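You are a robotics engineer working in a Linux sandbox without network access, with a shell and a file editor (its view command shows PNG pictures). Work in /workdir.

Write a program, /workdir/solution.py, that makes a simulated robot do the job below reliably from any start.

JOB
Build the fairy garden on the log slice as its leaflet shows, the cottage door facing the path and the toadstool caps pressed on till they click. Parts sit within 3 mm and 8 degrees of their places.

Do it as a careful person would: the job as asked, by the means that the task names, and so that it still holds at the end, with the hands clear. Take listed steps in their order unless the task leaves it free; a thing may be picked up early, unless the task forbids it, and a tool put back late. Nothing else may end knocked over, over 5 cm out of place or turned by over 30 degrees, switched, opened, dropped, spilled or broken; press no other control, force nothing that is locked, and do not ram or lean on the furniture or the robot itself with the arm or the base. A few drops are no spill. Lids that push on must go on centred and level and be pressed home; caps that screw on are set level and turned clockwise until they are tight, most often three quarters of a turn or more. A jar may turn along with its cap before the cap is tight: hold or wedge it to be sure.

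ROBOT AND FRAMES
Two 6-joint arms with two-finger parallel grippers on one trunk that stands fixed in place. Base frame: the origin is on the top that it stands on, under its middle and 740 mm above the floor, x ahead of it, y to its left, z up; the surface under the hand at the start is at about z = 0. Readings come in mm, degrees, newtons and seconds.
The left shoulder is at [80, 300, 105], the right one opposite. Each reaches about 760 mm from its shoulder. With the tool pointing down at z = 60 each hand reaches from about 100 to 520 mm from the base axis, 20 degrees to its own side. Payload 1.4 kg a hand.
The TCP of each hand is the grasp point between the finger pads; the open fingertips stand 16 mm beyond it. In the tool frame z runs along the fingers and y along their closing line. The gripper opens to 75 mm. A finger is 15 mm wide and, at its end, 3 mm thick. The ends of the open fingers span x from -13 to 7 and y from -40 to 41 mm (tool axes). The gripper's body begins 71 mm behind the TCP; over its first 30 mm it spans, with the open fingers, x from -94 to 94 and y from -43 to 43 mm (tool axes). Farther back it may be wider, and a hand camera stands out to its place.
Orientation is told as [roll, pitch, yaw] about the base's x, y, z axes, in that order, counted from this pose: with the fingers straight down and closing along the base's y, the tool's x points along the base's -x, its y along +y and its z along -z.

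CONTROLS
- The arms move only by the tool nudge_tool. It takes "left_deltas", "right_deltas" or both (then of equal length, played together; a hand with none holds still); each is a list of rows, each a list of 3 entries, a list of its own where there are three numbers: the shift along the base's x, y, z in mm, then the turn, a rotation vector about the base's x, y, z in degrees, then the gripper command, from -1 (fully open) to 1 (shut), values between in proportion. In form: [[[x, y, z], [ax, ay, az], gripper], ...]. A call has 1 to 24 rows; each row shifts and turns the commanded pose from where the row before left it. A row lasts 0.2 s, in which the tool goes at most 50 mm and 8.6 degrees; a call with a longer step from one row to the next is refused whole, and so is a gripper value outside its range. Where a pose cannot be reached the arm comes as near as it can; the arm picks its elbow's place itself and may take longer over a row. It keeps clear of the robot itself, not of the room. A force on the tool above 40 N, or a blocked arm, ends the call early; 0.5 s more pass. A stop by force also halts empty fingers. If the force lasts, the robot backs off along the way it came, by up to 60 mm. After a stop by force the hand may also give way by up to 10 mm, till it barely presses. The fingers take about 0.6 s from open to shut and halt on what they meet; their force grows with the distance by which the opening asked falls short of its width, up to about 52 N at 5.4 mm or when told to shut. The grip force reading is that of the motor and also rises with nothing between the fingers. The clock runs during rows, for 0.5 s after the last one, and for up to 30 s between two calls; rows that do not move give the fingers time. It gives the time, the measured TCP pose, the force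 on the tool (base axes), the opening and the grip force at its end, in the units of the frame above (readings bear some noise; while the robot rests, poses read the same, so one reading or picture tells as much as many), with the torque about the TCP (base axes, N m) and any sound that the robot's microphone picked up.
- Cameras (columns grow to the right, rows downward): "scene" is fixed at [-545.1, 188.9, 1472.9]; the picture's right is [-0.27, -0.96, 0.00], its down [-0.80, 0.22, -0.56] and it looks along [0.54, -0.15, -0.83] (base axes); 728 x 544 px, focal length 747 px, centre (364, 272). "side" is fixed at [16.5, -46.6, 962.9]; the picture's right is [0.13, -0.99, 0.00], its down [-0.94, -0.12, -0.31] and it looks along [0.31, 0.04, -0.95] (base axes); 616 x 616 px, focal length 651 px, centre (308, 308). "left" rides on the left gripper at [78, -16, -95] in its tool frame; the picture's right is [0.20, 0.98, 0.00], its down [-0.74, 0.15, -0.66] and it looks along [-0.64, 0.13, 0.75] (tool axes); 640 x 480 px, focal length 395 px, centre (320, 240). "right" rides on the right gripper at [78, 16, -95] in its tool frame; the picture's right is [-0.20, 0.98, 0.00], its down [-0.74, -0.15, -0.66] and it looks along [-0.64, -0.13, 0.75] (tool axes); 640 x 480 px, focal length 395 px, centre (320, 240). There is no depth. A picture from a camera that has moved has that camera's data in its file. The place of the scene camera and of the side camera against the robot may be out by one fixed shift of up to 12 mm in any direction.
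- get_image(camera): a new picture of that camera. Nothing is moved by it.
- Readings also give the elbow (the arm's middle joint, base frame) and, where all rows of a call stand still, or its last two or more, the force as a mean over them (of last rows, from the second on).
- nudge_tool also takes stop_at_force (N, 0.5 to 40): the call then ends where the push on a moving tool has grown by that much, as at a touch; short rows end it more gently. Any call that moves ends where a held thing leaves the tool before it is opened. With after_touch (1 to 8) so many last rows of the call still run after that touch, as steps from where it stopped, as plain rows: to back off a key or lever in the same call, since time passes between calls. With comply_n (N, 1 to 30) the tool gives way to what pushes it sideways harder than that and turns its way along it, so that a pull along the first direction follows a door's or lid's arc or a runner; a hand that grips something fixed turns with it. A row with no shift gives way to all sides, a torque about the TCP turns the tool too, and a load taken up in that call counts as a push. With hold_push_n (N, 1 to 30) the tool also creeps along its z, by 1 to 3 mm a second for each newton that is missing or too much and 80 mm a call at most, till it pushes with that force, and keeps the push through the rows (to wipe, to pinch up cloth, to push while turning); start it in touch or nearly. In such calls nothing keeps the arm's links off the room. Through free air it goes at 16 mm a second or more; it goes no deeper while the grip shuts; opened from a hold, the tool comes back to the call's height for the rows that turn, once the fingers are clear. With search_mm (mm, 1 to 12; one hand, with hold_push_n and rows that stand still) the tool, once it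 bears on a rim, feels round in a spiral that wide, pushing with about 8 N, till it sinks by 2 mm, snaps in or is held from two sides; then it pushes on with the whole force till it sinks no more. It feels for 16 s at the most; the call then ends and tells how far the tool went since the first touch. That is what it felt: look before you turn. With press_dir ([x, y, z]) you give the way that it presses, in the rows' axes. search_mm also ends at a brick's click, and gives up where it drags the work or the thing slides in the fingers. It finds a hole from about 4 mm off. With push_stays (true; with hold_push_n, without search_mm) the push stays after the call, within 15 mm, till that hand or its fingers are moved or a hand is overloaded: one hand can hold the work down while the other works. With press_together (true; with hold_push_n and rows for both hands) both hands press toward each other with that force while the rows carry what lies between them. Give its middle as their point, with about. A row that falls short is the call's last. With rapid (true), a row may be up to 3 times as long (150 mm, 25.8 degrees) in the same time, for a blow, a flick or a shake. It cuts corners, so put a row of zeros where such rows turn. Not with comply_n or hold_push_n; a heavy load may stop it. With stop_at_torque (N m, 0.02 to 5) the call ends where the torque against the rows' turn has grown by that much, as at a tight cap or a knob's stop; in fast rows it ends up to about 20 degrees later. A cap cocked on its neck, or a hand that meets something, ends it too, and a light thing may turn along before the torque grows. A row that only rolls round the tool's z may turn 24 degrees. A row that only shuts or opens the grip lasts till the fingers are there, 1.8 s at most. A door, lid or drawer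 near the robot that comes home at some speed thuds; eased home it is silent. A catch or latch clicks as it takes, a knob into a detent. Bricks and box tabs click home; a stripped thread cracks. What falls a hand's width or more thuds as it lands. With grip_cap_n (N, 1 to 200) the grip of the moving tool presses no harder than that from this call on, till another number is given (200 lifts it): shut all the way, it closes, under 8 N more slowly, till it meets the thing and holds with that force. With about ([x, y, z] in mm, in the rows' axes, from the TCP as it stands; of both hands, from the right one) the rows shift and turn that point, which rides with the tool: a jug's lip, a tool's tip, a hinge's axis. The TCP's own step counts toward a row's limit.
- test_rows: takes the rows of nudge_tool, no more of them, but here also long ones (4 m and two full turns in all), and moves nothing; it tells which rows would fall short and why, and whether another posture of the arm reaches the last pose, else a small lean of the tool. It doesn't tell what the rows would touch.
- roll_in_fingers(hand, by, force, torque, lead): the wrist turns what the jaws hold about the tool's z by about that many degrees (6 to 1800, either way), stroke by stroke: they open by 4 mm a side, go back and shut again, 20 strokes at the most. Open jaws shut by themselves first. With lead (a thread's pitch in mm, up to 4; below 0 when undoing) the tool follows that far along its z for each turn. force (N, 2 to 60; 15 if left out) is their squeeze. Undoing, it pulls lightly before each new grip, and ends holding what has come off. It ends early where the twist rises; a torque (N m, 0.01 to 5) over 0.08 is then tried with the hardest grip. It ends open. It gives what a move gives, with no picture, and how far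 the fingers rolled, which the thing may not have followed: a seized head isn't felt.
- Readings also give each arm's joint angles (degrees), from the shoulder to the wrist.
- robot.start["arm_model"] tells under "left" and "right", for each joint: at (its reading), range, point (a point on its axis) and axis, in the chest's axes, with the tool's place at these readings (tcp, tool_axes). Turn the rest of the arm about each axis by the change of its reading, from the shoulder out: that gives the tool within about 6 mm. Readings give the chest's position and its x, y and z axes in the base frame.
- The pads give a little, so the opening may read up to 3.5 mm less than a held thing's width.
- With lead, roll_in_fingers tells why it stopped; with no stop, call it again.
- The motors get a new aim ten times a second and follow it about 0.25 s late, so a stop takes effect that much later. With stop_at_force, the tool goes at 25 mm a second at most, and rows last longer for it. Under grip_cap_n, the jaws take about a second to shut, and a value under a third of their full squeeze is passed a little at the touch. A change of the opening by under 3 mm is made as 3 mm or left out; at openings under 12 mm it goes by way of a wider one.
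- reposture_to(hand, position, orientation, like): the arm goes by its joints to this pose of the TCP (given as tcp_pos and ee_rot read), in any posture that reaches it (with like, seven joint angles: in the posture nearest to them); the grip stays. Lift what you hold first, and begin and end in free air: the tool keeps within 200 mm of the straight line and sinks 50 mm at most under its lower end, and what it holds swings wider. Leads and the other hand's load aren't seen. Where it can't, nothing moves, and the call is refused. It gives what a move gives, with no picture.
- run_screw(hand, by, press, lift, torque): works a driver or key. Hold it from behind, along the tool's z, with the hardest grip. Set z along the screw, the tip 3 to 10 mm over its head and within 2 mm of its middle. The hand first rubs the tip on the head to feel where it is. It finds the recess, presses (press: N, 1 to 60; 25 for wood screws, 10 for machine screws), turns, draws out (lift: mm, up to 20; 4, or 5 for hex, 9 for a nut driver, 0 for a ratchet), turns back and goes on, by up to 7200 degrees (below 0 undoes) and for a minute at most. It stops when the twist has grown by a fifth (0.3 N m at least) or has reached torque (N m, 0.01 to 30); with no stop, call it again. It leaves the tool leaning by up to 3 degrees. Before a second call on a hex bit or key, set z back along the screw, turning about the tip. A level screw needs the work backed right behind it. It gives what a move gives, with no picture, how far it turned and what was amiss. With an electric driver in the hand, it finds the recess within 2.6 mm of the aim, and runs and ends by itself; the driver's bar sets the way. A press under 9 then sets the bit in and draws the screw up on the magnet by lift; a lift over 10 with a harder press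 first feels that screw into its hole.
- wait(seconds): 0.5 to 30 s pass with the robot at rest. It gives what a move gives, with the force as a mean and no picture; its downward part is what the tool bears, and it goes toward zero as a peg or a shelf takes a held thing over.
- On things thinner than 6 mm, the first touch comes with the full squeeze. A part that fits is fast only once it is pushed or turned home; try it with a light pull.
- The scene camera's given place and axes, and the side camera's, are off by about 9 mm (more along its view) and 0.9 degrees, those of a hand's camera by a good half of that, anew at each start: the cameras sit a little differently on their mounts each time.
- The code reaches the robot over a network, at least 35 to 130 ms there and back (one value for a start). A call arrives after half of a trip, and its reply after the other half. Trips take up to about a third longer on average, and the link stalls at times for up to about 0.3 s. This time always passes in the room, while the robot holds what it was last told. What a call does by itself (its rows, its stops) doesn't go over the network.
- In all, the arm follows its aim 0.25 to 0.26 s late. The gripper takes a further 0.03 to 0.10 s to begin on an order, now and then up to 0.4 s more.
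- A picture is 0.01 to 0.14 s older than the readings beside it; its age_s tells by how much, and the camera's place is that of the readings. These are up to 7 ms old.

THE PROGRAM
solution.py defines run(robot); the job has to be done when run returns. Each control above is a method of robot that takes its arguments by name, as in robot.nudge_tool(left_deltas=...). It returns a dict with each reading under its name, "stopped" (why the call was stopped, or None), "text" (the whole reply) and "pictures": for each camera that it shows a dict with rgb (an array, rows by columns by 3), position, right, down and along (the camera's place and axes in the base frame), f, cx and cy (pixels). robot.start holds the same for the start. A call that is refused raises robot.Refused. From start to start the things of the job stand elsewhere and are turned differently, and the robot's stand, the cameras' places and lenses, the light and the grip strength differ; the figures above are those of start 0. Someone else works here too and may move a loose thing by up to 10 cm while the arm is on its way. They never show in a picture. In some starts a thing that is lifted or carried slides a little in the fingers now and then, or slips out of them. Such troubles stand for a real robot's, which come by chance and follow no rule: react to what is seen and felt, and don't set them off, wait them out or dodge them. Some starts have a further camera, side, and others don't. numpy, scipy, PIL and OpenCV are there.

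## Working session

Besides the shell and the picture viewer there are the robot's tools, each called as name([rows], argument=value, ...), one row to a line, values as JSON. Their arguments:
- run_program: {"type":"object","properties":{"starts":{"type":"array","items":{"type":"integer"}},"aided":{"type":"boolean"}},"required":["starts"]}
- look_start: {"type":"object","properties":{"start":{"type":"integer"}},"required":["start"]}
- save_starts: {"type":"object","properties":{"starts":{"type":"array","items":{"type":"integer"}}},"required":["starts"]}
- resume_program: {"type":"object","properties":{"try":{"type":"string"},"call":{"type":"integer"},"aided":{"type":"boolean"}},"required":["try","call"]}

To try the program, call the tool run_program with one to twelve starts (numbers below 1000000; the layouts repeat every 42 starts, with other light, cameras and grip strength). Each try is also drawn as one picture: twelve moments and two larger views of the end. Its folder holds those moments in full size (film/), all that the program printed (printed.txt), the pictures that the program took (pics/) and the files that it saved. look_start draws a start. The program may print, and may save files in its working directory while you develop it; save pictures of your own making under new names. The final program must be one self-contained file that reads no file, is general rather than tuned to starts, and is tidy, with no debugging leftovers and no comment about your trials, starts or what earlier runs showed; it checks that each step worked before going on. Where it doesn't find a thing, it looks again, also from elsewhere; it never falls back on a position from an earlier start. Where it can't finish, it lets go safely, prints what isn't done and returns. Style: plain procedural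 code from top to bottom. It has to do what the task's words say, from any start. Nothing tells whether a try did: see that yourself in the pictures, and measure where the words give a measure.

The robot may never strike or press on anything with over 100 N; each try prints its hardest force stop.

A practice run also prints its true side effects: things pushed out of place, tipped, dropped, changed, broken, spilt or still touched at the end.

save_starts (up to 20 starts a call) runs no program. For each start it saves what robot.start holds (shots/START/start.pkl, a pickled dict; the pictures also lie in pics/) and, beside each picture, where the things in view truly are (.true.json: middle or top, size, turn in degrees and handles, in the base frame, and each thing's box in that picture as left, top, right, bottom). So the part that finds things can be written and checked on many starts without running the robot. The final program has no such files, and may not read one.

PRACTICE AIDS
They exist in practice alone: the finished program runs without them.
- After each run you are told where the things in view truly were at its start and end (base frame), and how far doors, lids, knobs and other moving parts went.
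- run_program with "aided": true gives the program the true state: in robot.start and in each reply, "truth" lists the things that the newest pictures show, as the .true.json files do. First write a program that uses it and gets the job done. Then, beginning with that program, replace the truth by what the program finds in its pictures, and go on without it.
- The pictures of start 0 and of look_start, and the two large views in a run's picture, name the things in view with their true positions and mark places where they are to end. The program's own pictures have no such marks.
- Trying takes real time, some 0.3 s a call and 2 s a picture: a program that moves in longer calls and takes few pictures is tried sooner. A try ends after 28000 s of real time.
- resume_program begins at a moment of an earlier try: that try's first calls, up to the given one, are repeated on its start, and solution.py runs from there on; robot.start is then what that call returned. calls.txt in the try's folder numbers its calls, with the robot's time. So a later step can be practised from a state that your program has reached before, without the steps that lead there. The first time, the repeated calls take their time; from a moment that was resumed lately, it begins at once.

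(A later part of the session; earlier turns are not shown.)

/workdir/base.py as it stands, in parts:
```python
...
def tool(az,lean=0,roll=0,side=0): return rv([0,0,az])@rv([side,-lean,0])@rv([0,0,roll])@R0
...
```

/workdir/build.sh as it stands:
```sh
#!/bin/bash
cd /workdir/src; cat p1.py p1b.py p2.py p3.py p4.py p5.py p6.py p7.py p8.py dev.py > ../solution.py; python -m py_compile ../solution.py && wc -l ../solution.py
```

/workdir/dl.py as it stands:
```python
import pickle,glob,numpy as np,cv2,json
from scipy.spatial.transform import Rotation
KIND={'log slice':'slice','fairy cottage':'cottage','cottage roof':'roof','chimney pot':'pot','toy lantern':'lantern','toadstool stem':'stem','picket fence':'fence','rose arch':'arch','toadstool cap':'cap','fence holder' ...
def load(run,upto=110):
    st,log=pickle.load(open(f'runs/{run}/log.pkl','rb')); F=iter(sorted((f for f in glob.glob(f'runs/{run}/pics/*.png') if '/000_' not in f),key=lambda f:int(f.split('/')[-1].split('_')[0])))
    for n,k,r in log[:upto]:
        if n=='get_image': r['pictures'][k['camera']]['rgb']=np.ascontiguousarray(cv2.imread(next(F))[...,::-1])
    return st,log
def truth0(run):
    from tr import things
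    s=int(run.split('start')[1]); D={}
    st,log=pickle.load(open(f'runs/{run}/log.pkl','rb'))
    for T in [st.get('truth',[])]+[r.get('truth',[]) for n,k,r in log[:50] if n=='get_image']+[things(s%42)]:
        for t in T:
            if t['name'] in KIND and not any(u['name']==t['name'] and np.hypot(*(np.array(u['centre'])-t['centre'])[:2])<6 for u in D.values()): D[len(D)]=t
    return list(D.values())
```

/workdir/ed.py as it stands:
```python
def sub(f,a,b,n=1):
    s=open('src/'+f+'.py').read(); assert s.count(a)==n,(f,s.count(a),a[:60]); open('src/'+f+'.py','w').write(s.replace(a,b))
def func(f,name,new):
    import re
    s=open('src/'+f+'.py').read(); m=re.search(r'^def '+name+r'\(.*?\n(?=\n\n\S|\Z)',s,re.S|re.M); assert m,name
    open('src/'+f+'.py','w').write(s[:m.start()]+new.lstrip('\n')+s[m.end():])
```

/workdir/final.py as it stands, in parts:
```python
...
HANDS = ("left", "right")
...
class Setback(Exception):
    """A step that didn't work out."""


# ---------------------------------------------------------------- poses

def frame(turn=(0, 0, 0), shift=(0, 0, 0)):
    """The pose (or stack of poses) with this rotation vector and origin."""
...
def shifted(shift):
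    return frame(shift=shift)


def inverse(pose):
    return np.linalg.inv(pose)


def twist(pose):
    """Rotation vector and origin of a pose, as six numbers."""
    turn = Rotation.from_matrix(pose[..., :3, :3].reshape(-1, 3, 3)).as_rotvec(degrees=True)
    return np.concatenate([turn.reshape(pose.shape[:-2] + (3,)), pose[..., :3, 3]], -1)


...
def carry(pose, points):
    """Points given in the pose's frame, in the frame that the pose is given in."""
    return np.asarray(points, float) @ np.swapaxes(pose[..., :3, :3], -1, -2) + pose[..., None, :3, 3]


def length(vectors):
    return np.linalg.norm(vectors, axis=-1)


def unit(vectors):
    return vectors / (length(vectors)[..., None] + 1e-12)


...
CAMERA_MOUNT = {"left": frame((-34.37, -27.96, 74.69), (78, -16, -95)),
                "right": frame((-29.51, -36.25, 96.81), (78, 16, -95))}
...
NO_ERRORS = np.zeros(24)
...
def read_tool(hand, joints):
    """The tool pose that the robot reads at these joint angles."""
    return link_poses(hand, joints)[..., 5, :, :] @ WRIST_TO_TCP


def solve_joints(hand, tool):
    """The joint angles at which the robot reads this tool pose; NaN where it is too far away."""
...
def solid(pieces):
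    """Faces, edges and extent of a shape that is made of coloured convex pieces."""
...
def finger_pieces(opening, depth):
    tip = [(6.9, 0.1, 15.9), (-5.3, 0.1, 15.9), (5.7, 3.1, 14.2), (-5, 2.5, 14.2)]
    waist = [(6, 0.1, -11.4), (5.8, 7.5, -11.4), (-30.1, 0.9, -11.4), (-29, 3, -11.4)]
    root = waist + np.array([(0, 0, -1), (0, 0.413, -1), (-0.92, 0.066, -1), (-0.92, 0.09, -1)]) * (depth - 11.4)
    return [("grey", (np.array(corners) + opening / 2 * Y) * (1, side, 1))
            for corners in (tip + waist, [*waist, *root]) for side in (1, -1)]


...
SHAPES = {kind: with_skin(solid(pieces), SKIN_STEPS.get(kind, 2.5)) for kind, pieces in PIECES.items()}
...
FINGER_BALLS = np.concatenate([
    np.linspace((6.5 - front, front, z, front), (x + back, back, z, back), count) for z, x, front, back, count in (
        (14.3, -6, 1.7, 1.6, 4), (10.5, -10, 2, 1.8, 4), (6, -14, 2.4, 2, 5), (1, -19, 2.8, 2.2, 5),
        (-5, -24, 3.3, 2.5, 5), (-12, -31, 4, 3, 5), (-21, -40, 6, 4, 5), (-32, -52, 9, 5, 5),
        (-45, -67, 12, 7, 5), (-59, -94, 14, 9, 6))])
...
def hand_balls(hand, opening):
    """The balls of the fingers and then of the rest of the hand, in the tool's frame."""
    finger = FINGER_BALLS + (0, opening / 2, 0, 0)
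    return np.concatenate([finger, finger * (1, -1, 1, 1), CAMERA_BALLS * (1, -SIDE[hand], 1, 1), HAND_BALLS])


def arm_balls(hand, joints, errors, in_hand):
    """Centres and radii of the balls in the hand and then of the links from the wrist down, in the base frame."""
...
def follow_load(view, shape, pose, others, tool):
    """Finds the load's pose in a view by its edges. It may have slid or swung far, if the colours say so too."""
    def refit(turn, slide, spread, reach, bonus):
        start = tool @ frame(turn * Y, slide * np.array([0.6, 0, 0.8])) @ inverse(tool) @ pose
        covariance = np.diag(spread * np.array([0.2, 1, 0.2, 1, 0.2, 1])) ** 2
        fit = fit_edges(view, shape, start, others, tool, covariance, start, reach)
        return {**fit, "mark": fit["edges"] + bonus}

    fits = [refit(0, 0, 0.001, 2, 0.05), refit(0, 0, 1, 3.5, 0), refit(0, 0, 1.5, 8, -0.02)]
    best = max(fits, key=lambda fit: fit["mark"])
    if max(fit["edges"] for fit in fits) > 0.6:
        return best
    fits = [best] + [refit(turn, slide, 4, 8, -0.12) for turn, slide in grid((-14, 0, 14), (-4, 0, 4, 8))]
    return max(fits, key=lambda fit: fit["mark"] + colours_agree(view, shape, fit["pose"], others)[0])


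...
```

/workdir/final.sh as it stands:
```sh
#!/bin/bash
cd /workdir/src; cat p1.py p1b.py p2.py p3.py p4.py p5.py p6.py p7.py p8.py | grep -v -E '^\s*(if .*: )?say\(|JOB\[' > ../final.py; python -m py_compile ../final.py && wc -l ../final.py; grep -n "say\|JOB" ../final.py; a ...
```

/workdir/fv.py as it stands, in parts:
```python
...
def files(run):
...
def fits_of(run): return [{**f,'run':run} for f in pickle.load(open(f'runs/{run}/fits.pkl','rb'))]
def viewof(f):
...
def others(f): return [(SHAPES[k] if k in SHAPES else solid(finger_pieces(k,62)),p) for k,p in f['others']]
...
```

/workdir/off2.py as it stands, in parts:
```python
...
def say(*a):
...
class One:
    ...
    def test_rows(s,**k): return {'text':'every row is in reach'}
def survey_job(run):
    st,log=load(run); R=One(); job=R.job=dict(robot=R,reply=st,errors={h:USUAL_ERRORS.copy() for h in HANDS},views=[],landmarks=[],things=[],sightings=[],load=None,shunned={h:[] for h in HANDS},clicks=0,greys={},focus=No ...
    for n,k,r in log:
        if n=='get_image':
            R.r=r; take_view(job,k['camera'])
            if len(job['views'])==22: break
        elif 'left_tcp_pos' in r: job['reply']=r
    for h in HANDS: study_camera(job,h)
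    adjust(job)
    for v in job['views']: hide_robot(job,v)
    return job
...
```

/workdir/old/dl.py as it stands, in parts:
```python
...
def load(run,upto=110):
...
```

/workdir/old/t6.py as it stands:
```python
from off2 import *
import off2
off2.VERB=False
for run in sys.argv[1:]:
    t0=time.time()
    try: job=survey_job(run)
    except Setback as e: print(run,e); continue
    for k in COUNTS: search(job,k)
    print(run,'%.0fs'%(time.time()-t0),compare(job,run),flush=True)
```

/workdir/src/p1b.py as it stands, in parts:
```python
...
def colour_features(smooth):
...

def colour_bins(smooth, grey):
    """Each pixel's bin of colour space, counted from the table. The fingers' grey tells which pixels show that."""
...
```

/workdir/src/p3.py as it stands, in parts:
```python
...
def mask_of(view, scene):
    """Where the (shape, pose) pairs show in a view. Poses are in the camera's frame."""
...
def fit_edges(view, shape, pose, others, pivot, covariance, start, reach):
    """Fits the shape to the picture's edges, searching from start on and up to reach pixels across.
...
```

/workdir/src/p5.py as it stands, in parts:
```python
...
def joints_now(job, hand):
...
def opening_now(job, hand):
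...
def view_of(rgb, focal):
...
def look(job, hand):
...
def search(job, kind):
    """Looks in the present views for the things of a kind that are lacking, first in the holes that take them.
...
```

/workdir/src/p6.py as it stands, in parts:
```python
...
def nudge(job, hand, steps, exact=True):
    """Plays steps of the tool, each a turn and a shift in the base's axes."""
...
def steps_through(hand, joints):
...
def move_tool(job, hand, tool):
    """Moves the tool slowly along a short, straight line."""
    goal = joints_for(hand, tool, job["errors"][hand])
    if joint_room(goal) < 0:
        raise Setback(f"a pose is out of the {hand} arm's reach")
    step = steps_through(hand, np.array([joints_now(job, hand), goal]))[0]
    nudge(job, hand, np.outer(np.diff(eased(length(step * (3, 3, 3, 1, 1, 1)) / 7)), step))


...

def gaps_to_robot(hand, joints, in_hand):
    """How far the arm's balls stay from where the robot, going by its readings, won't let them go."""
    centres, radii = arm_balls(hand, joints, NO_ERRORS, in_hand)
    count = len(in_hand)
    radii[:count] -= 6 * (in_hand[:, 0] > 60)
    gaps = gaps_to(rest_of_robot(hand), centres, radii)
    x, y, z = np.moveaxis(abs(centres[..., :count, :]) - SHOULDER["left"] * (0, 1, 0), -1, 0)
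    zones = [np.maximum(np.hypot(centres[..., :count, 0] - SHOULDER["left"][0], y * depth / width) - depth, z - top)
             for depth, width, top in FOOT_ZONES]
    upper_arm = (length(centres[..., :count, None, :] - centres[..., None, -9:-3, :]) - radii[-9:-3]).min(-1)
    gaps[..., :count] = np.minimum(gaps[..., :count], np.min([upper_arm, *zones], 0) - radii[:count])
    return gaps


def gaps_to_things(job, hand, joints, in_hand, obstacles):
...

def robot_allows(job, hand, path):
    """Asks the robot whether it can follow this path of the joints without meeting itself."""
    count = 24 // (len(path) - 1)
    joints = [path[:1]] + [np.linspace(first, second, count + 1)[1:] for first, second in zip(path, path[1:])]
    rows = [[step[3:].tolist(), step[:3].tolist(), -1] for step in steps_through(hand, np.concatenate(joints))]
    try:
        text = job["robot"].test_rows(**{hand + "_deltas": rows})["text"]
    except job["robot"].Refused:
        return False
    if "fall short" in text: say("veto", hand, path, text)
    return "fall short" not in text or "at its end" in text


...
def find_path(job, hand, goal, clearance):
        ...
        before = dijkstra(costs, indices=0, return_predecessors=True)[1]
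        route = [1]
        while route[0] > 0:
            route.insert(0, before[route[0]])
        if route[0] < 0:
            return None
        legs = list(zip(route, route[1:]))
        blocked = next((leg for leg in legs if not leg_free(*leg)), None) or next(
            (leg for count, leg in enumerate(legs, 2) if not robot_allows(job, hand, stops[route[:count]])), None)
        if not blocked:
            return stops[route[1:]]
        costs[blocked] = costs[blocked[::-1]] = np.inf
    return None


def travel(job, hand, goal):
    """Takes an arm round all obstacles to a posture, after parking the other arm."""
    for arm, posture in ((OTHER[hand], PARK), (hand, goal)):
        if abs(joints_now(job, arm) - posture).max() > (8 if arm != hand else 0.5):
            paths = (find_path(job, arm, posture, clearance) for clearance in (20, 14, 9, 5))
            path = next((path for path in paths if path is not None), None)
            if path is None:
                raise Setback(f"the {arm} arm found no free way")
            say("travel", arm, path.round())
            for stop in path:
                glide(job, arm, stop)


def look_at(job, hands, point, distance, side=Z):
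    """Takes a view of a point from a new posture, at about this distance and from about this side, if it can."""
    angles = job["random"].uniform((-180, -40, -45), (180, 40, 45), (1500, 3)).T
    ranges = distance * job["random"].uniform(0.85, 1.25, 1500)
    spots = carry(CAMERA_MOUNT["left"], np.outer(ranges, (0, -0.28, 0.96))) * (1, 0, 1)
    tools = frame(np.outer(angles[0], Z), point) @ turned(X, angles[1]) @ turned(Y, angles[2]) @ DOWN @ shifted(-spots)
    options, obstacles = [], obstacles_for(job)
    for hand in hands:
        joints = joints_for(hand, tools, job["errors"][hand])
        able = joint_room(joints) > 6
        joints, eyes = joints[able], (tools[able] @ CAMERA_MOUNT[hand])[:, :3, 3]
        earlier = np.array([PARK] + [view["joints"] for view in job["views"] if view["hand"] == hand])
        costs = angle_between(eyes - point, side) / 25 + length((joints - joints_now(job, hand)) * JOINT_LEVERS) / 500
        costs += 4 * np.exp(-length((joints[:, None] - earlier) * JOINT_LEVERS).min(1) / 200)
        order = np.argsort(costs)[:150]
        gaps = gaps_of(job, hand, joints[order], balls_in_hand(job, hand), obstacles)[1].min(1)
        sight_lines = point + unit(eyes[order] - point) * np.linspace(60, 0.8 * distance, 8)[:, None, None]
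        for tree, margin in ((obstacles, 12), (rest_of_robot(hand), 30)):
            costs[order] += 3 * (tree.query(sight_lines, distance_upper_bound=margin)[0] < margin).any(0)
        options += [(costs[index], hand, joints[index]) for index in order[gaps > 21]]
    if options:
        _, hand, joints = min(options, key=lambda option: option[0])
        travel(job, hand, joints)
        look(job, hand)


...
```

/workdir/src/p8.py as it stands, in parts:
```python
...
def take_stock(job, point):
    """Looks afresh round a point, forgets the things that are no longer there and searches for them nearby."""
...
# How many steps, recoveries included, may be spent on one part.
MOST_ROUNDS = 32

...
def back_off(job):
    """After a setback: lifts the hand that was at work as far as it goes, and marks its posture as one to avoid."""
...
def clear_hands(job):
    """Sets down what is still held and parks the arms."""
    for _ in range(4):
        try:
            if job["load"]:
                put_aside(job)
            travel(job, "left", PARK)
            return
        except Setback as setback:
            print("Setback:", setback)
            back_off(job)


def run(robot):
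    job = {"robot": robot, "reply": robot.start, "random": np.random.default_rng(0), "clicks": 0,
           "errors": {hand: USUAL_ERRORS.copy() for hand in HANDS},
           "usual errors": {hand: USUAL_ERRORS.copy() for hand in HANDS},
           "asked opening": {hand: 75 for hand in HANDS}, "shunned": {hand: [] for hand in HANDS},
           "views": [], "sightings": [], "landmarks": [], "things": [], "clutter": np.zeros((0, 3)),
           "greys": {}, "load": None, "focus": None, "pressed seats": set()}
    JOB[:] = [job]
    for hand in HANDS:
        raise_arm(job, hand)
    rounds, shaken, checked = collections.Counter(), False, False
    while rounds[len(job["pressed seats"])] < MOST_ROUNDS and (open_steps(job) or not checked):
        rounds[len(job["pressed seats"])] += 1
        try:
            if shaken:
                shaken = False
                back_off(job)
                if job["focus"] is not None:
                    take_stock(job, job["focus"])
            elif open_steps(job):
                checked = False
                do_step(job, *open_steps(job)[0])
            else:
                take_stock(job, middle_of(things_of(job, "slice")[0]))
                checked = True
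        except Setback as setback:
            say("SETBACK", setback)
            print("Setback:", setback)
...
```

```bash
cd /workdir && cat t6.py | head -50; cat > t21.py <<'E'
from off2 import *
import re
names=['fA']*len(FINGER_BALLS)+['fB']*len(FINGER_BALLS)+['cam']*5+['hand']*16+['link']*30
out={}
for d in sorted(glob.glob('runs/01[789]_start*')+glob.glob('runs/02*_start*')):
    st,log=pickle.load(open(d+'/log.pkl','rb')); last=st
    for n,k,r in log:
        if isinstance(r,dict) and n in('test_rows','nudge_tool') and 'would meet' in r['text']:
            h=[x for x in HANDS if x+'_deltas' in k][0]; rows=k[h+'_deltas']
            T=read_tool(h,joints_now({'reply':last},h)); P=[]
            for s,a,g in rows:
                T=T.copy(); T[:3,:3]=frame(a)[:3,:3]@T[:3,:3]; T[:3,3]+=s; P.append(T)
            m=re.search(r'row (\d+): (the arm would meet [^;]*); short by ([\d.]+) mm',r['text'])
            if not m: print(d,n,r['text'][:400]) if len(out)<3 or n=='nudge_tool' and np.random.rand()<.15 else 0; continue
            J=solve_joints(h,P[int(m[1])-1]); op=last[h+'_grip_width']
            if np.isnan(J).any(): continue
            key=(d[5:],h,m[2][19:],tuple(np.round(J/6)))
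            if key not in out:
                g=gaps_to_robot(h,J,hand_balls(h,op))[:-3]; c=arm_balls(h,J,NO_ERRORS,hand_balls(h,op))[0][g.argmin()]
                out[key]=(n[:4],int(m[1])==len(rows),J.round(),round(op),float(m[3]),names[g.argmin()],round(g.min(),1),c.round())
        if isinstance(r,dict) and 'left_tcp_pos' in r: last=r
seen=collections.Counter()
for k,v in out.items():
    seen[k[:3]]+=1
    if seen[k[:3]]<=3: print(*k[:3],*v)
print(len(out))
E
python t21.py | cut -c1-330
```

```text
from off2 import *
import off2
off2.VERB=False
plain=off2.confirm; Q=[]
def conf(job,kind,pose,doubt):
    n=len(job['things']); q=plain(job,kind,pose,doubt); Q.append((kind,q,len(job['things'])>n)); return q
off2.confirm=conf
for run in sys.argv[1:]:
    t0=time.time(); Q.clear()
    try: job=survey_job(run)
    except Setback as e: print(run,e); continue
    for k in COUNTS: search(job,k)
    print(run,'%.0fs'%(time.time()-t0),compare(job,run)[1:],'low %s %.2f'%min(((k,q) for k,q,ok in Q if ok),key=lambda x:x[1]),'rej %s %.2f'%max([('-',0)]+[(k,q) for k,q,ok in Q if not ok],key=lambda x:x[1]),flush=True)
017_start1 right the robot's body test False [113. -18. 134.  74.  85. -47.] 28 3.0 fA -0.3 [  27. -205.   58.]
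017_start1 right the robot's body test False [110. -19. 134.  73.  85. -44.] 28 4.0 fA 0.0 [  29. -203.   59.]
017_start1 right the robot's body test False [116. -24. 136.  73.  84. -50.] 28 4.0 fA 0.3 [  24. -207.   58.]
017_start1 left the other arm test False [ 95.  29.  57.  78.  96. -49.] 30 4.0 link 38.8 [  16. -175.  357.]
017_start1 left the other arm test False [ 97.  30.  56.  80. 100. -83.] 30 16.0 link 29.0 [  -1. -174.  355.]
017_start1 left the other arm test False [100.  26.  58.  81. 106. -98.] 30 8.0 link 37.1 [ -23. -152.  373.]
017_start12 left the robot's body nudg False [ 96. -35. 147.  42.  96.  18.] 30 3.0 fA 15.4 [ 66. 132.  77.]
018_start13 left the robot's body test True [  5. -23. 138.  77.  84.  31.] 31 8.0 fA 4.1 [118. 266.  61.]
018_start13 left the robot's body test False [  3. -22. 137.  77.  85.  30.] 31 3.0 fA 9.4 [124. 271.  63.]
018_start13 left the robot's body test True [  5. -24. 133.  83.  84.  31.] 31 4.0 fA 8.1 [135. 284. 141.]
018_start16 left the robot's body nudg False [-35. -12. 143.  70.  75.  38.] 42 5.0 fA 10.4 [137. 319.  88.]
018_start41 right the robot's body test False [126.  -9. 101.  72.  90. -71.] 15 3.0 link -14.7 [-123.  -45.  364.]
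019_start35 left the robot's body nudg False [-105.    6.  124.   77.   90.   -1.] 43 6.0 fB -2.2 [ 52. 414.  51.]
019_start35 left the robot's body nudg False [-105.   -3.  129.   73.   90.   -1.] 43 5.0 fB -2.5 [ 53. 413.  50.]
019_start35 left the robot's body nudg False [-106.   13.  123.   78.   90.   -2.] 43 7.0 fB -1.8 [ 51. 414.  43.]
021_start35 left the robot's body nudg False [-103.  -10.  132.   77.  105.   51.] 0 8.0 fA -2.6 [ 28. 392.  53.]
021_start35 left the robot's body nudg False [-106.  -19.  134.   75.  102.   40.] 0 4.0 fB 0.0 [ 28. 395.  59.]
021_start35 left the robot's body nudg False [-101.   -7.  131.   79.  107.   53.] 0 7.0 fA -1.0 [ 26. 392.  54.]
022_start420012 left the robot's body test True [ 19. -31. 136.  79.  87.  16.] 24 4.0 fA 10.1 [121. 269.  75.]
022_start420012 left the robot's body test False [ 17. -32. 135.  80.  87.  16.] 24 5.0 fA 11.9 [139. 282. 139.]
022_start420012 left the robot's body test True [ 19. -30. 130.  84.  87.  16.] 24 4.0 fA 10.1 [121. 269. 100.]
022_start420012 right the other arm test True [  95.   33.   53.   71.  108. -101.] 68 7.0 fB 22.4 [  7. 208. 245.]
022_start420012 right the other arm test True [74. 59. 30. 71. 72. 79.] 28 10.0 fA 2.4 [119. 283.  94.]
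022_start420012 right the other arm test False [74. 57. 31. 71. 73. 79.] 28 12.0 fA 3.6 [119. 279. 104.]
022_start420013 left the robot's body test True [ 15. -30. 140.  75.  89.  30.] 31 9.0 hand 6.9 [139. 285. 150.]
022_start420013 left the robot's body test False [ 15. -30. 139.  75.  89.  30.] 31 3.0 hand 9.7 [141. 285. 152.]
022_start420013 left the robot's body test False [ 15. -30. 138.  75.  89.  31.] 31 3.0 hand 9.6 [141. 283. 154.]
022_start420015 right the robot's body nudg False [-21. -20. 135.  79.  79.  37.] 64 6.0 fB 6.7 [ 134. -315.  127.]
022_start420015 left the other arm test False [  97.   25.   72.   60.  122. -101.] 75 4.0 link 27.7 [  -1. -170.  339.]
022_start420015 left the other arm test False [  96.   26.   64.   66.  119. -102.] 75 3.0 link 38.2 [  11. -171.  365.]
022_start420015 left the other arm test True [  98.   25.   72.   59.  123. -100.] 75 5.0 link 25.1 [  -7. -170.  336.]
022_start420018 left the robot's body nudg False [  6. -27. 141.  75.  96. -41.] 30 7.0 hand 6.2 [139. 302. 143.]
022_start420019 left the robot's body nudg False [ 31. -31. 143.  70.  88.  27.] 30 7.0 fA 9.2 [120. 248.  44.]
022_start420035 left the robot's body nudg False [-119.  -12.  135.   69.   86.   17.] 31 6.0 fB 2.0 [ 45. 420.  42.]
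022_start420035 left the robot's body nudg False [-119.  -11.  135.   68.   85.   17.] 31 4.0 fB 1.9 [ 46. 420.  39.]
189
```

```bash
cd /workdir && python - <<'E'
from ed import *
sub('p1','''    """A step that didn't work out."""
''','''    """A step that didn't work out."""


class NoWay(Setback):
    """A move that wasn't begun, since there is no way to make it."""
''')
sub('p6','''    step = steps_through(hand, np.array([joints_now(job, hand), goal]))[0]
    nudge(''','''    path = np.array([joints_now(job, hand), goal])
    robot_allows(job, hand, path, True)
    step = steps_through(hand, path)[0]
    nudge(''')
sub('p6','def gaps_to_robot(hand, joints, in_hand):','def gaps_to_robot(job, hand, joints, in_hand):')
sub('p6','gaps_to_robot(hand, joints, in_hand)','gaps_to_robot(job, hand, joints, in_hand)',2)
sub('p6','''np.min([upper_arm, *zones], 0) - radii[:count])
''','''np.min([upper_arm, *zones], 0) - radii[:count])
    for posture, lack in job["refused"][hand]:
        gaps -= lack * np.exp(-(length(joints - posture)[..., None] / 25) ** 2)
''')
func('p6','robot_allows','''
def robot_allows(job, hand, path, to_goal):
    """Asks the robot whether it can follow this path of the joints without meeting itself.

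    A goal that it refuses is remembered as a posture with less room than was thought."""
    count = 24 // (len(path) - 1)
    joints = [path[:1]] + [np.linspace(first, second, count + 1)[1:] for first, second in zip(path, path[1:])]
    rows = [[step[3:].tolist(), step[:3].tolist(), -1] for step in steps_through(hand, np.concatenate(joints))]
    try:
        text = job["robot"].test_rows(**{hand + "_deltas": rows})["text"]
    except job["robot"].Refused:
        return False
    if "fall short" in text: say("veto", hand, path, text)
    if to_goal and "would meet" in text and f" {len(rows)} (row" in text:
        room = gaps_to_robot(job, hand, path[-1], hand_balls(hand, opening_now(job, hand)))[:-3].min()
        job["refused"][hand].append((path[-1], max(room + 8, 3)))
        raise NoWay(f"the {hand} arm would meet the robot itself")
    return "fall short" not in text or "at its end" in text
''')
sub('p6','''            (leg for count, leg in enumerate(legs, 2) if not robot_allows(job, hand, stops[route[:count]])), None)''',
'''            (leg for end, leg in enumerate(legs, 2) if not robot_allows(job, hand, stops[route[:end]], leg[1] == 1)),
            None)''')
sub('p6','''                raise Setback(f"the {arm} arm found no free way")''','''                job["shunned"][arm].append(posture)
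                raise NoWay(f"the {arm} arm found no free way")''')
sub('p6','''    if options:
        _, hand, joints = min(options, key=lambda option: option[0])
        travel(job, hand, joints)
        look(job, hand)
''','''    for _, hand, joints in sorted(options, key=lambda option: option[0])[:6]:
        with contextlib.suppress(NoWay):
            travel(job, hand, joints)
            look(job, hand)
            return
''')
sub('p8','''"shunned": {hand: [] for hand in HANDS},
''','''
           "shunned": {hand: [] for hand in HANDS}, "refused": {hand: [] for hand in HANDS},
''')
sub('p8','75 for hand in HANDS}, \n','75 for hand in HANDS},\n')
sub('p8','''            if shaken:
                shaken = False
                back_off(job)
                if job["focus"] is not None:
                    take_stock(job, job["focus"])
''','''            if shaken:
                take_stock(job, job["focus"])
                shaken = False
''')
sub('p8','''            print("Setback:", setback)
            shaken = True
''','''            print("Setback:", setback)
            back_off(job)
            shaken = job["focus"] is not None and (shaken or not isinstance(setback, NoWay))
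''')
sub('p8','MOST_ROUNDS = 32','MOST_ROUNDS = 44')
s=open('off2.py').read().replace("clicks=0,","clicks=0,refused={h:[] for h in HANDS},"); open('off2.py','w').write(s)
E
./build.sh; grep -v " veto" runs/022_start420035/say.txt | awk '/====== roof/{c++} c==2' | cut -c1-190 | head -50
```

```text
1942 ../solution.py
132 223s ====== roof (0, 52, 80, 0)
132 223s plan [289.46, -288.74, 19.2] right 0.8 54.6 21.0 [0.0, 0.0, 0.0] True
135 225s travel right [[46.0, 13.0, 72.0, 71.0, 101.0, 54.0], [-0.0, -15.0, 130.0, 50.0, 70.0, -54.0]]
139 232s observe roof 0.51 0.56 0.97 398 [-0.11, 0.2, -0.64, 0.49, 0.82, -0.13]
142 235s observe roof 0.47 0.55 0.96 398 [-1.19, 0.61, -0.61, 0.64, 2.2, 0.17]
144 238s gripped roof 54.6 53.4 [-0.11, 0.03, 0.33, -0.52, 0.26, -0.63]
147 241s follow [0.37, 0.71, 0.64]
147 241s load roof 0.71 384 [0.03, -2.25, -0.22, -1.43, 0.4, 0.7] 53.4
```

```bash
cd /workdir && grep -v " veto" runs/022_start420035/say.txt | awk '$1>=148 && $1<=262' | grep -v "follow\| press \|stock" | cut -c1-150 | head -75; grep -v " veto" runs/022_start420035/say.txt | awk '$1>=376 && $1<=470' | grep -v "follow\| press \|stock" | cut -c1-170 | head -50
```

```text
149 241s travel right [[52.0, 20.0, 58.0, 78.0, 79.0, -40.0], [52.0, 39.0, 45.0, 77.0, 75.0, -40.0]]
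153 248s load roof 0.72 384 [-0.0, -0.0, -0.0, -0.0, 0.0, 0.0] 53.4
153 248s observe cottage 0.48 0.76 0.56 247 [0.08, 0.29, -0.13, -1.52, 1.97, -1.21]
153 248s line up [2.94, -1.1, 31.69] 10.12
156 251s load roof 0.76 384 [0.0, -0.0, -0.0, 0.0, 0.0, 0.0] 53.4
156 251s observe cottage 0.57 0.91 0.44 99 [0.03, 0.35, 0.1, -1.15, 0.68, 0.02]
156 251s line up [-1.08, 0.34, -5.2] 2.05
159 253s load roof 0.72 384 [0.0, -0.0, -0.0, 0.0, 0.0, 0.0] 53.4
159 253s observe cottage 0.55 0.91 0.46 164 [-0.39, 0.3, 0.38, -0.18, -0.46, -0.09]
159 253s line up [-1.36, 0.91, 0.45] 1.74
162 256s load roof 0.73 384 [0.0, -0.0, -0.0, 0.0, 0.0, 0.0] 53.4
162 256s observe cottage 0.57 0.93 0.46 163 [0.1, 0.18, 0.32, -0.27, -0.4, -0.06]
162 256s line up [-0.8, 0.27, 0.62] 0.96
163 257s lowered [0.39, -0.02, 5.32] [-1.4, -3.1, 0.3]
165 259s pressed [0.5, -0.3, 6.1] [-1.3, -0.5, 0.4]
168 262s load roof 0.73 384 [0.0, -0.0, -0.0, 0.0, 0.0, 0.0] 53.4
168 262s observe cottage 0.48 0.79 0.47 204 [-0.35, 0.47, 0.08, 0.46, -0.67, -0.63]
168 262s line up [-0.17, 0.76, 5.98] 2.09
171 264s load roof 0.73 384 [0.0, -0.0, -0.0, 0.0, 0.0, 0.0] 53.4
171 264s observe cottage 0.57 0.92 0.46 163 [-0.31, 0.31, 0.21, 0.64, -1.02, -0.39]
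171 264s line up [-0.36, 0.66, 0.63] 0.8
175 268s load roof 0.73 384 [0.0, -0.0, -0.0, 0.0, 0.0, 0.0] 53.4
175 268s observe cottage 0.52 0.85 0.44 158 [0.25, 0.25, 0.13, 0.59, -0.79, -1.95]
175 268s line up [-0.83, 0.01, 0.76] 0.9
176 269s lowered [-0.04, 0.48, 7.47] [0.5, 0.7, 4.5]
178 271s pressed [-0.22, 0.44, 7.23] [-2.5, -1.9, 1.6]
181 274s load roof 0.74 384 [0.0, -0.0, -0.0, 0.0, 0.0, 0.0] 53.4
181 274s observe cottage 0.56 0.93 0.46 161 [0.52, 0.21, 0.32, 0.73, -0.27, -0.33]
181 274s line up [-0.27, -1.2, 0.6] 1.27
184 276s load roof 0.74 384 [0.0, -0.0, -0.0, 0.0, 0.0, 0.0] 53.4
184 276s observe cottage 0.48 0.81 0.44 151 [0.33, 0.14, 0.36, 1.0, -0.61, -2.05]
184 276s line up [0.43, -0.67, 0.23] 0.88
187 278s load roof 0.73 384 [0.0, -0.0, -0.0, 0.0, 0.0, 0.0] 53.4
187 278s observe cottage 0.43 0.75 0.45 129 [0.01, 0.27, 0.05, 0.67, -0.26, -0.16]
187 278s line up [0.55, -0.55, -1.89] 1.04
190 281s load roof 0.72 384 [0.0, -0.0, -0.0, 0.0, 0.0, 0.0] 53.4
190 281s observe cottage 0.54 0.94 0.45 154 [0.03, 0.1, 0.48, -0.76, 0.26, 0.05]
190 281s line up [1.94, -0.99, 0.87] 2.31
194 284s load roof 0.72 384 [0.0, -0.0, -0.0, 0.0, 0.0, 0.0] 53.4
194 284s observe cottage 0.5 0.8 0.44 149 [0.44, 0.12, 0.4, -0.97, 0.82, -0.94]
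194 284s line up [0.75, -1.06, 0.52] 1.38
197 286s load roof 0.77 383 [-0.05, -0.09, -0.16, -0.01, 0.12, 0.21] 53.4
197 286s observe cottage 0.53 0.83 0.45 163 [-0.03, 0.16, 0.34, -0.58, 0.24, -0.91]
197 286s line up [-0.29, 0.64, -1.12] 0.81
198 288s lowered [-1.16, 0.65, 7.07] [2.5, 2.2, 3.3]
200 290s pressed [-0.82, 0.24, 6.6] [-2.2, -1.5, 0.6]
203 293s load roof 0.77 383 [-0.0, 0.0, -0.0, -0.0, 0.0, 0.0] 53.4
203 293s observe cottage 0.49 0.86 0.44 178 [-0.32, 0.14, -0.0, -0.86, 0.35, -0.04]
203 293s line up [-0.82, 3.2, 2.49] 3.56
206 295s load roof 0.77 383 [-0.0, -0.0, -0.0, 0.0, 0.0, 0.0] 53.4
206 295s observe cottage 0.55 0.91 0.45 109 [0.03, 0.17, 0.01, 0.9, -0.3, 0.43]
206 295s line up [-2.07, 1.57, -3.77] 3.02
209 297s load roof 0.76 383 [-0.0, -0.0, -0.0, 0.0, 0.0, 0.0] 53.4
209 297s observe cottage 0.54 0.85 0.45 160 [0.25, 0.23, 0.11, 0.93, -0.69, -1.38]
209 297s line up [-0.3, 0.5, 1.93] 0.87
210 299s lowered [0.84, 0.41, 7.48] [0.4, 1.4, 3.3]
212 301s pressed [0.71, 0.42, 7.81] [0.9, 2.0, 1.3]
215 303s load roof 0.76 383 [-0.0, 0.0, -0.0, -0.0, 0.0, 0.0] 53.4
215 303s observe cottage 0.55 0.94 0.45 161 [0.3, 0.18, 0.07, 0.45, -0.16, 0.04]
215 303s line up [1.95, -1.94, 3.25] 3.06
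218 306s load roof 0.77 383 [-0.0, 0.0, -0.0, 0.0, 0.0, 0.0] 53.4
218 306s observe cottage 0.55 0.93 0.45 162 [0.16, 0.14, 0.21, -0.58, 0.84, 0.13]
218 306s line up [2.29, -1.03, 2.4] 2.76
221 308s load roof 0.77 383 [-0.0, -0.0, -0.0, 0.0, 0.0, 0.0] 53.4
221 308s observe cottage 0.44 0.8 0.43 127 [-0.09, 0.15, -0.03, -0.69, 0.66, 0.07]
221 308s line up [-0.63, -0.13, -1.36] 0.88
222 309s lowered [0.14, 0.36, 5.93] [0.0, 0.5, 3.3]
224 312s pressed [0.48, 0.14, 5.76] [-1.9, -2.6, 1.5]
227 314s load roof 0.76 383 [0.0, -0.0, -0.0, 0.0, 0.0, 0.0] 53.4
227 314s observe cottage 0.58 0.92 0.46 163 [-0.27, 0.27, -0.14, 0.24, 0.05, -0.05]
227 314s line up [-2.68, 0.22, 2.59] 2.86
230 316s load roof 0.76 383 [0.0, -0.0, -0.0, 0.0, 0.0, 0.0] 53.4
230 316s observe cottage 0.59 0.93 0.46 164 [-0.44, 0.18, -0.17, 0.69, -0.69, 0.1]
230 316s line up [-2.05, 1.38, -0.17] 2.47
233 319s load roof 0.77 383 [0.0, 0.0, -0.0, 0.0, 0.0, 0.0] 53.4
376 504s SETBACK the roof didn't go into its seat
378 507s travel right [[69.0, 23.0, 59.0, 81.0, 109.0, -89.0]]
383 513s travel right [[-20.0, -35.0, 95.0, 80.0, 90.0, 0.0]]
386 522s travel left [[15.0, -3.0, 91.0, 80.0, 63.0, 89.0]]
390 528s travel left [[52.0, -9.0, 97.0, 73.0, 104.0, -105.0]]
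395 541s cap [(0.03, 345.0, 127.0), (0.01, 349.0, -19.0), (-0.0, 290.0, 137.0)]
395 541s cap [(0.5, 658.0, 204.0), (0.47, 656.0, 48.0), (0.34, 503.0, -28.0), (0.33, 510.0, 325.0), (0.25, 520.0, 209.0), (0.19, 578.0, -144.0)]
395 541s choose [0.34, 0.23] [[0.0, 0.0, 0.0], [-180.0, -0.0, -0.0]]
395 541s confirm cap [658.3, 208.02, 9.5] 0.27 [0.35]
395 541s choose [0.28, 0.18] [[0.0, 0.0, 0.0], [-180.0, -0.0, -0.0]]
395 541s confirm cap [654.48, 47.16, 9.5] 0.22 [0.26]
395 541s cap [(0.03, 345.0, 127.0), (0.01, 349.0, -19.0), (-0.0, 290.0, 137.0)]
395 541s cap [(0.5, 658.0, 204.0), (0.47, 656.0, 48.0), (0.33, 504.0, -29.0), (0.32, 510.0, 325.0), (0.26, 520.0, 209.0), (0.19, 578.0, -144.0)]
395 541s choose [0.35, 0.22] [[0.0, 0.0, 0.0], [-180.0, -0.0, -0.0]]
395 541s confirm cap [658.35, 208.06, 9.5] 0.27 [0.35]
395 541s choose [0.29, 0.19] [[0.0, 0.0, 0.0], [-180.0, -0.0, -0.0]]
395 541s confirm cap [654.47, 47.24, 9.5] 0.22 [0.26]
395 541s cap [(0.03, 346.0, 127.0), (0.01, 349.0, -19.0), (-0.0, 290.0, 137.0)]
395 541s cap [(0.5, 658.0, 204.0), (0.47, 656.0, 48.0), (0.34, 504.0, -29.0), (0.32, 510.0, 325.0), (0.26, 520.0, 209.0), (0.19, 578.0, -144.0)]
395 541s choose [0.35, 0.21] [[0.0, 0.0, 0.0], [-180.0, -0.0, -0.0]]
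395 541s confirm cap [658.11, 207.53, 9.5] 0.27 [0.35]
395 541s choose [0.28, 0.19] [[0.0, 0.0, 0.0], [-180.0, -0.0, -0.0]]
395 541s confirm cap [654.36, 47.15, 9.5] 0.23 [0.26]
396 541s travel left [[-20.0, -35.0, 95.0, 80.0, 90.0, 0.0]]
399 552s travel right [[15.0, 12.0, 95.0, 42.0, 59.0, -111.0]]
403 561s cap [(0.03, 346.0, 127.0), (0.01, 349.0, -19.0), (0.01, 290.0, 137.0)]
403 561s cap [(0.5, 37.0, 409.0), (0.37, 566.0, 227.0), (0.37, 533.0, 372.0), (0.36, 584.0, 161.0), (0.35, 502.0, -28.0), (0.26, 539.0, 517.0)]
403 561s choose [0.35, 0.13] [[0.0, 0.0, 0.0], [-180.0, -0.0, -0.0]]
403 561s confirm cap [28.9, 411.01, 9.5] 0.23 [0.27]
403 561s choose [0.15, 0.05] [[0.0, 0.0, 0.0], [-180.0, -0.0, -0.0]]
403 561s confirm cap [566.21, 227.18, 9.5] 0.08 [0.1]
403 561s choose [0.1, 0.14] [[0.0, 0.0, 0.0], [-180.0, -0.0, -0.0]]
403 561s confirm cap [526.4, 473.22, 9.5] 0.0 [0.0]
403 561s choose [0.12, 0.08] [[0.0, 0.0, 0.0], [-180.0, -0.0, -0.0]]
403 561s confirm cap [654.64, 205.33, 9.5] 0.1 [0.31, -0.0]
403 561s ====== roof (0, 52, 80, 0)
405 561s travel right [[41.0, 13.0, 90.0, 61.0, 64.0, -89.0], [52.0, 39.0, 45.0, 78.0, 75.0, -40.0]]
409 567s load roof 0.73 384 [-0.0, 0.0, 0.0, -0.0, 0.0, -0.0] 53.4
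409 567s observe cottage 0.52 0.77 0.55 264 [0.03, -0.08, -0.32, -0.2, 0.73, -0.26]
409 567s line up [0.15, -1.08, 34.09] 10.33
412 570s load roof 0.75 384 [-0.0, 0.0, 0.0, -0.0, 0.0, -0.0] 53.4
412 570s observe cottage 0.54 0.87 0.45 112 [-0.02, 0.19, -0.0, -0.3, 0.43, 0.52]
412 570s line up [-0.19, 0.02, -3.89] 1.22
415 573s load roof 0.88 379 [-0.17, 1.43, -0.16, 4.48, -0.68, -4.41] 53.4
415 573s observe cottage 0.62 0.92 0.42 111 [-0.14, 0.08, 0.01, -0.33, 0.34, 0.27]
415 573s line up [1.18, -5.93, 3.16] 6.18
418 575s load roof 0.88 379 [-0.0, -0.0, -0.0, 0.0, -0.0, -0.0] 53.4
418 575s observe cottage 0.48 0.72 0.41 126 [0.01, 0.16, -0.02, -0.63, 0.44, -1.14]
418 575s line up [0.5, -1.66, 0.14] 1.78
421 577s load roof 0.81 379 [0.0, 0.0, -0.0, 0.0, -0.0, -0.0] 53.4
```

```bash
cd /workdir && cat fv.py; cat jumps.py | head -30
```

```text
"""Recorded fits: fv.py run i,j,k [crop]"""
from off2 import *
import zlib,functools
@functools.lru_cache(64)
def files(run):
    log=pickle.load(open(f'runs/{run}/log.pkl','rb'))[1]
    F=sorted((f for f in glob.glob(f'runs/{run}/pics/*.png') if '/000_' not in f),key=lambda f:int(os.path.basename(f).split('_')[0]))
    return dict(zip([i+1 for i,e in enumerate(log) if e[0]=='get_image'],F))
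@functools.lru_cache(8)
def rawview(run,call,focal): return view_of(np.ascontiguousarray(cv2.imread(files(run)[call])[...,::-1]),focal)
def fits_of(run): return [{**f,'run':run} for f in pickle.load(open(f'runs/{run}/fits.pkl','rb'))]
def viewof(f):
    v=rawview(f['run'],f['call'],f['focal']); m=np.unpackbits(np.frombuffer(zlib.decompress(f['mask']),np.uint8)).reshape(480,640)
    return {**v,'bins':np.where(m,HIDDEN,v['bins']).astype(np.uint16),'camera':f['camera']}
def others(f): return [(SHAPES[k] if k in SHAPES else solid(finger_pieces(k,62)),p) for k,p in f['others']]
def again(f): return measure(viewof(f),f['kind'],f['pose'],others(f),f['pivot'],f['cov'])
def overlay(fs,crop=None,zoom=1):
    v=viewof(fs[-1]); im=v['smooth'].copy(); im[v['bins']==HIDDEN]=im[v['bins']==HIDDEN]*0.85
    P=[visible_edges(viewof(f),SHAPES[f['kind']],f['fit']['pose'],others(f))[1] for f in fs]; x0=y0=0
    if crop:
        c=project(v,carry(fs[0]['fit']['pose'],[SHAPES[fs[0]['kind']]['middle']]))[0]
        x0,y0=int(np.clip(c[0]-crop/2,0,640-crop)),int(np.clip(c[1]-crop/2,0,480-crop)); im=im[y0:y0+crop,x0:x0+crop]
    im=cv2.resize(im,None,fx=zoom,fy=zoom,interpolation=cv2.INTER_CUBIC)
    for p,col in zip(P,[(0,255,255),(255,0,255),(255,255,0),(0,255,0)]*9):
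        for u in ((p-(x0,y0)+.5)*zoom).astype(int):
            if 0<=u[0]<im.shape[1] and 0<=u[1]<im.shape[0]: im[u[1]:u[1]+1+(zoom>1),u[0]:u[0]+1+(zoom>1)]=col
    return im
def group(F,i):
    best={}
    for f in F:
        if f['call']==i:
            key=(f['kind'],'sight' in f['caller'] and tuple((f['pose'][:3,3]/20).round()))
            if key not in best or f['fit'].get('quality',1)>best[key]['fit'].get('quality',1): best[key]=f
    return list(best.values())
if __name__=='__main__':
    F=fits_of(sys.argv[1]); idx=[int(x) for x in sys.argv[2].split(',')]; crop=int(sys.argv[3]) if len(sys.argv)>3 else None
    mont([overlay(group(F,i),crop,max(1,480//crop) if crop else 1) for i in idx],min(len(idx),2 if len(idx)==4 else 3),'v/a.png',idx,1 if crop or len(idx)<5 else .8)
import glob,re,ast,numpy as np
for d in sorted(glob.glob('runs/01[5-9]_start*')+glob.glob('runs/02*_start*')):
    try: L=open(d+'/say.txt').read().split('\n')
    except: continue
    grip=None;prev=None
    for i,l in enumerate(L):
        if ' gripped ' in l: grip=l.split()[3:5]; prev=None
        if re.match(r'\d+ \d+s load ',l):
            t=np.array(ast.literal_eval(re.search(r'\[.*\]',l).group(0)))
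            f=ast.literal_eval(re.search(r'\[.*\]',L[i-1]).group(0)) if ' follow ' in L[i-1] else [0]
            if np.linalg.norm(t[:3])>4 or np.linalg.norm(t[3:])>3.5:
                nxt=next((m for m in L[i:] if 'SETBACK' in m or ' seated ' in m or 'snap' in m or ' gripped ' in m),'')
                n=0
                for m in L[i:]:
                    if m==nxt: break
                    n+=' lowered' in m
                print(d[5:],l.split()[0],grip,'prev',prev,f[:3],max(f[3:],default=0),t.round(1).tolist(),'lowered',n,' '.join(nxt.split()[2:4]))
            prev=l.split()[4]
```

```bash
cd /workdir && python - <<'E'
s=open('fv.py').read()
s=s.replace("""def rawview(run,call,focal): return view_of(np.ascontiguousarray(cv2.imread(files(run)[call])[...,::-1]),focal)""",
"""def rawview(run,call,focal):
    v=view_of(np.ascontiguousarray(cv2.imread(files(run)[call])[...,::-1]),focal)
    v['bins']=colour_bins(v['smooth'],grey_of(run,'left' if 'left' in files(run)[call] else 'right')); return v
@functools.lru_cache(200)
def grey_of(run,h):
    fs=[f for f in files(run).values() if h in f][:11]
    v=view_of(np.uint8(np.mean([cv2.imread(f)[...,::-1] for f in fs],0)),395.1)
    m=mask_of(v,[(solid(finger_pieces(75,42)),inverse(CAMERA_MOUNT[h]))])
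    return np.median(colour_features(v['smooth'])[cv2.erode(m,np.ones((25,25)))>0],0)""")
open('fv.py','w').write(s)
E
cat > t22.py <<'E'
from fv import *
import off2; off2.VERB=False
out=[]
for d in sorted(glob.glob('runs/019_start*')+glob.glob('runs/02*_start*'))[int(sys.argv[1])::2]:
    run=d[5:]; F=[f for f in fits_of(run) if f['cov'] is None]
    for n,f in enumerate(F):
        if n==0 or 'pick_up' not in F[n-1]['caller']: continue
        v=viewof(f); tool=f['pivot']; pose=f['fit']['pose']; shape=SHAPES[f['kind']]; oth=others(f)
        way=unit(carry(pose,[shape['middle']])[0]); way=tool[:3,:3]@unit(way@tool[:3,:3]*(1,0,1))
        res=[]
        for s in (-8,-4,4,8):
            start=shifted(s*way)@pose
            cov=np.diag(1.5*np.array([0.2,1,0.2,1,0.2,1]))**2
            g=fit_edges(v,shape,start,oth,tool,cov,start,5)
            res.append((g['edges'],twist(inverse(tool)@g['pose']@inverse(pose)@tool)))
        e,t=max(res,key=lambda r:r[0])
        out.append((run,f['call'],f['kind'],f['fit']['edges'],e,t))
pickle.dump(out,open('v/t22_%s.pkl'%sys.argv[1],'wb'))
E
(python t22.py 0 > a.log 2>&1 & python t22.py 1 > b.log 2>&1; wait); cat a.log b.log; python - <<'E'
import pickle,numpy as np
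np.set_printoptions(suppress=True,precision=2,linewidth=200)
O=pickle.load(open('/workdir/v/t22_0.pkl','rb'))+pickle.load(open('/workdir/v/t22_1.pkl','rb'))
for k in sorted({o[2] for o in O}):
    A=np.array([(o[3],o[4]-o[3],np.linalg.norm(o[5][3:])) for o in O if o[2]==k]); print(k,len(A),np.percentile(A[:,0],[0,10,50,100]),np.percentile(A[:,1],[0,50,90,100]))
for o in sorted(O,key=lambda o:o[3]-o[4])[:32]: print(o[0],o[1],o[2],round(o[3],2),round(o[4],2),o[5].round(1))
E
```

```text
arch 31 [0.66 0.72 0.8  0.93] [-0.03  0.01  0.03  0.05]
cap 94 [0.61 0.71 0.81 0.91] [-0.01  0.01  0.06  0.12]
cottage 33 [0.45 0.53 0.59 0.75] [-0.    0.02  0.04  0.07]
fence 60 [0.5  0.6  0.71 0.81] [-0.01  0.01  0.03  0.05]
lantern 30 [0.85 0.86 0.89 0.93] [-0.01  0.01  0.01  0.02]
pot 34 [0.67 0.74 0.8  0.91] [-0.    0.03  0.06  0.08]
roof 37 [0.51 0.55 0.82 0.87] [-0.    0.    0.02  0.14]
stem 103 [0.55 0.62 0.69 0.85] [-0.02  0.02  0.04  0.08]
022_start420035 153 roof 0.72 0.87 [-0.3  1.  -0.3  4.4 -0.6 -4.3]
022_start420008 340 cap 0.65 0.78 [-0.1 -0.2  0.  -0.8  0.1  1.6]
019_start25 172 roof 0.65 0.74 [ 0.1  1.4  0.1  2.4 -0.3 -2.5]
019_start31 291 stem 0.62 0.71 [-0.4 -0.4  0.   0.2  0.2 -0.4]
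021_start47 378 cap 0.67 0.76 [-0.1  0.6 -0.  -1.7  0.2  3.2]
021_start39 309 stem 0.69 0.77 [-0.3 -1.3  0.2  1.5 -0.4 -2. ]
021_start40 388 cap 0.71 0.78 [-0.   2.6  0.   0.   0.  -0.2]
022_start420016 174 pot 0.8 0.87 [ 0.6 -0.1 -0.2  0.2  0.2 -0.3]
021_start40 439 cap 0.61 0.68 [ 0.1  4.3 -0.  -0.1  0.3  0.1]
019_start36 465 cap 0.68 0.75 [ 0.1 -2.1 -0.  -0.4 -0.1  0.8]
019_start28 258 stem 0.73 0.8 [ 0.3 -0.1 -0.1 -0.3  0.   0.3]
019_start33 388 cap 0.83 0.89 [-0.1  0.5  0.1  0.6  0.3 -1.1]
019_start29 185 pot 0.82 0.89 [ 0.5 -0.  -0.2 -0.1  0.1  0.2]
022_start420016 102 cottage 0.53 0.59 [ 0.2 -1.   0.   1.1 -0.1 -2.5]
019_start32 264 stem 0.6 0.66 [ 0.1 -0.   0.   0.1  0.2 -0.2]
021_start37 451 cap 0.72 0.79 [-0.1  0.1 -0.  -0.3  0.2  0.5]
022_start420008 297 stem 0.74 0.8 [-0.1 -0.1 -0.1  0.9 -0.3 -1. ]
021_start39 437 cap 0.76 0.82 [ 0.1  1.6 -0.   0.6 -0.1 -1. ]
019_start28 182 pot 0.8 0.86 [ 0.6 -0.2 -0.2  0.2  0.2 -0.2]
021_start39 196 pot 0.83 0.89 [-0.5 -0.2  0.2  0.4 -0.3 -0.5]
021_start35 111 cottage 0.56 0.62 [-0.1 -0.5  0.   0.8  0.1 -1.4]
019_start31 169 pot 0.8 0.86 [ 0.3  0.  -0.1 -0.3 -0.   0.4]
022_start420003 327 cap 0.83 0.89 [ 0.   1.1  0.   0.6  0.1 -1. ]
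019_start29 376 cap 0.75 0.81 [-0.  -0.3  0.   0.6  0.1 -1.1]
022_start420016 416 cap 0.8 0.85 [ 0.   1.9  0.   0.4 -0.  -0.9]
021_start51 526 fence 0.51 0.57 [-0.1  0.6  0.3  1.7  0.2 -2. ]
022_start420016 340 cap 0.8 0.85 [-0.1 -1.1  0.   0.2  0.  -0.1]
021_start83 395 cap 0.87 0.92 [ 0.   0.8 -0.   0.2  0.1 -0.7]
022_start420019 102 cottage 0.71 0.76 [ 0.1  0.1  0.  -0.1 -0.  -0.1]
021_start83 592 arch 0.79 0.84 [-0.1  0.3 -0.2 -0.6 -0.1  0.4]
019_start32 185 pot 0.78 0.83 [ 0.5 -0.2 -0.2  0.4  0.2 -0.5]
021_start37 380 cap 0.68 0.73 [ 0.  -0.6 -0.   0.5 -0.  -0.7]
```

```bash
cd /workdir && python - <<'E'
from ed import *
sub('p7','''    def refit(turn, slide, spread, reach, bonus):
        start = tool @ frame(turn * Y, slide * np.array([0.6, 0, 0.8])) @ inverse(tool) @ pose
''','''    def refit(spread, reach, bonus, turn=0, down=0, nearer=0):
        start = tool @ frame(turn * Y, (0.6 * (down + nearer), 0, 0.8 * (down - nearer))) @ inverse(tool) @ pose
''')
sub('p7','''    fits = [refit(0, 0, 0.001, 2, 0.05), refit(0, 0, 1, 3.5, 0), refit(0, 0, 1.5, 8, -0.02)]
''','''    fits = [refit(0.001, 2, 0.05), refit(1, 3.5, 0), refit(1.5, 8, -0.02)]
    fits += [refit(1.5, 5, -0.03, nearer=nearer) for nearer in (-4, 4)]
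''')
sub('p7','[refit(turn, slide, 4, 8, -0.12) for turn, slide in grid','[refit(4, 8, -0.12, turn, down) for turn, down in grid')
E
./build.sh
```

```text
1943 ../solution.py
```

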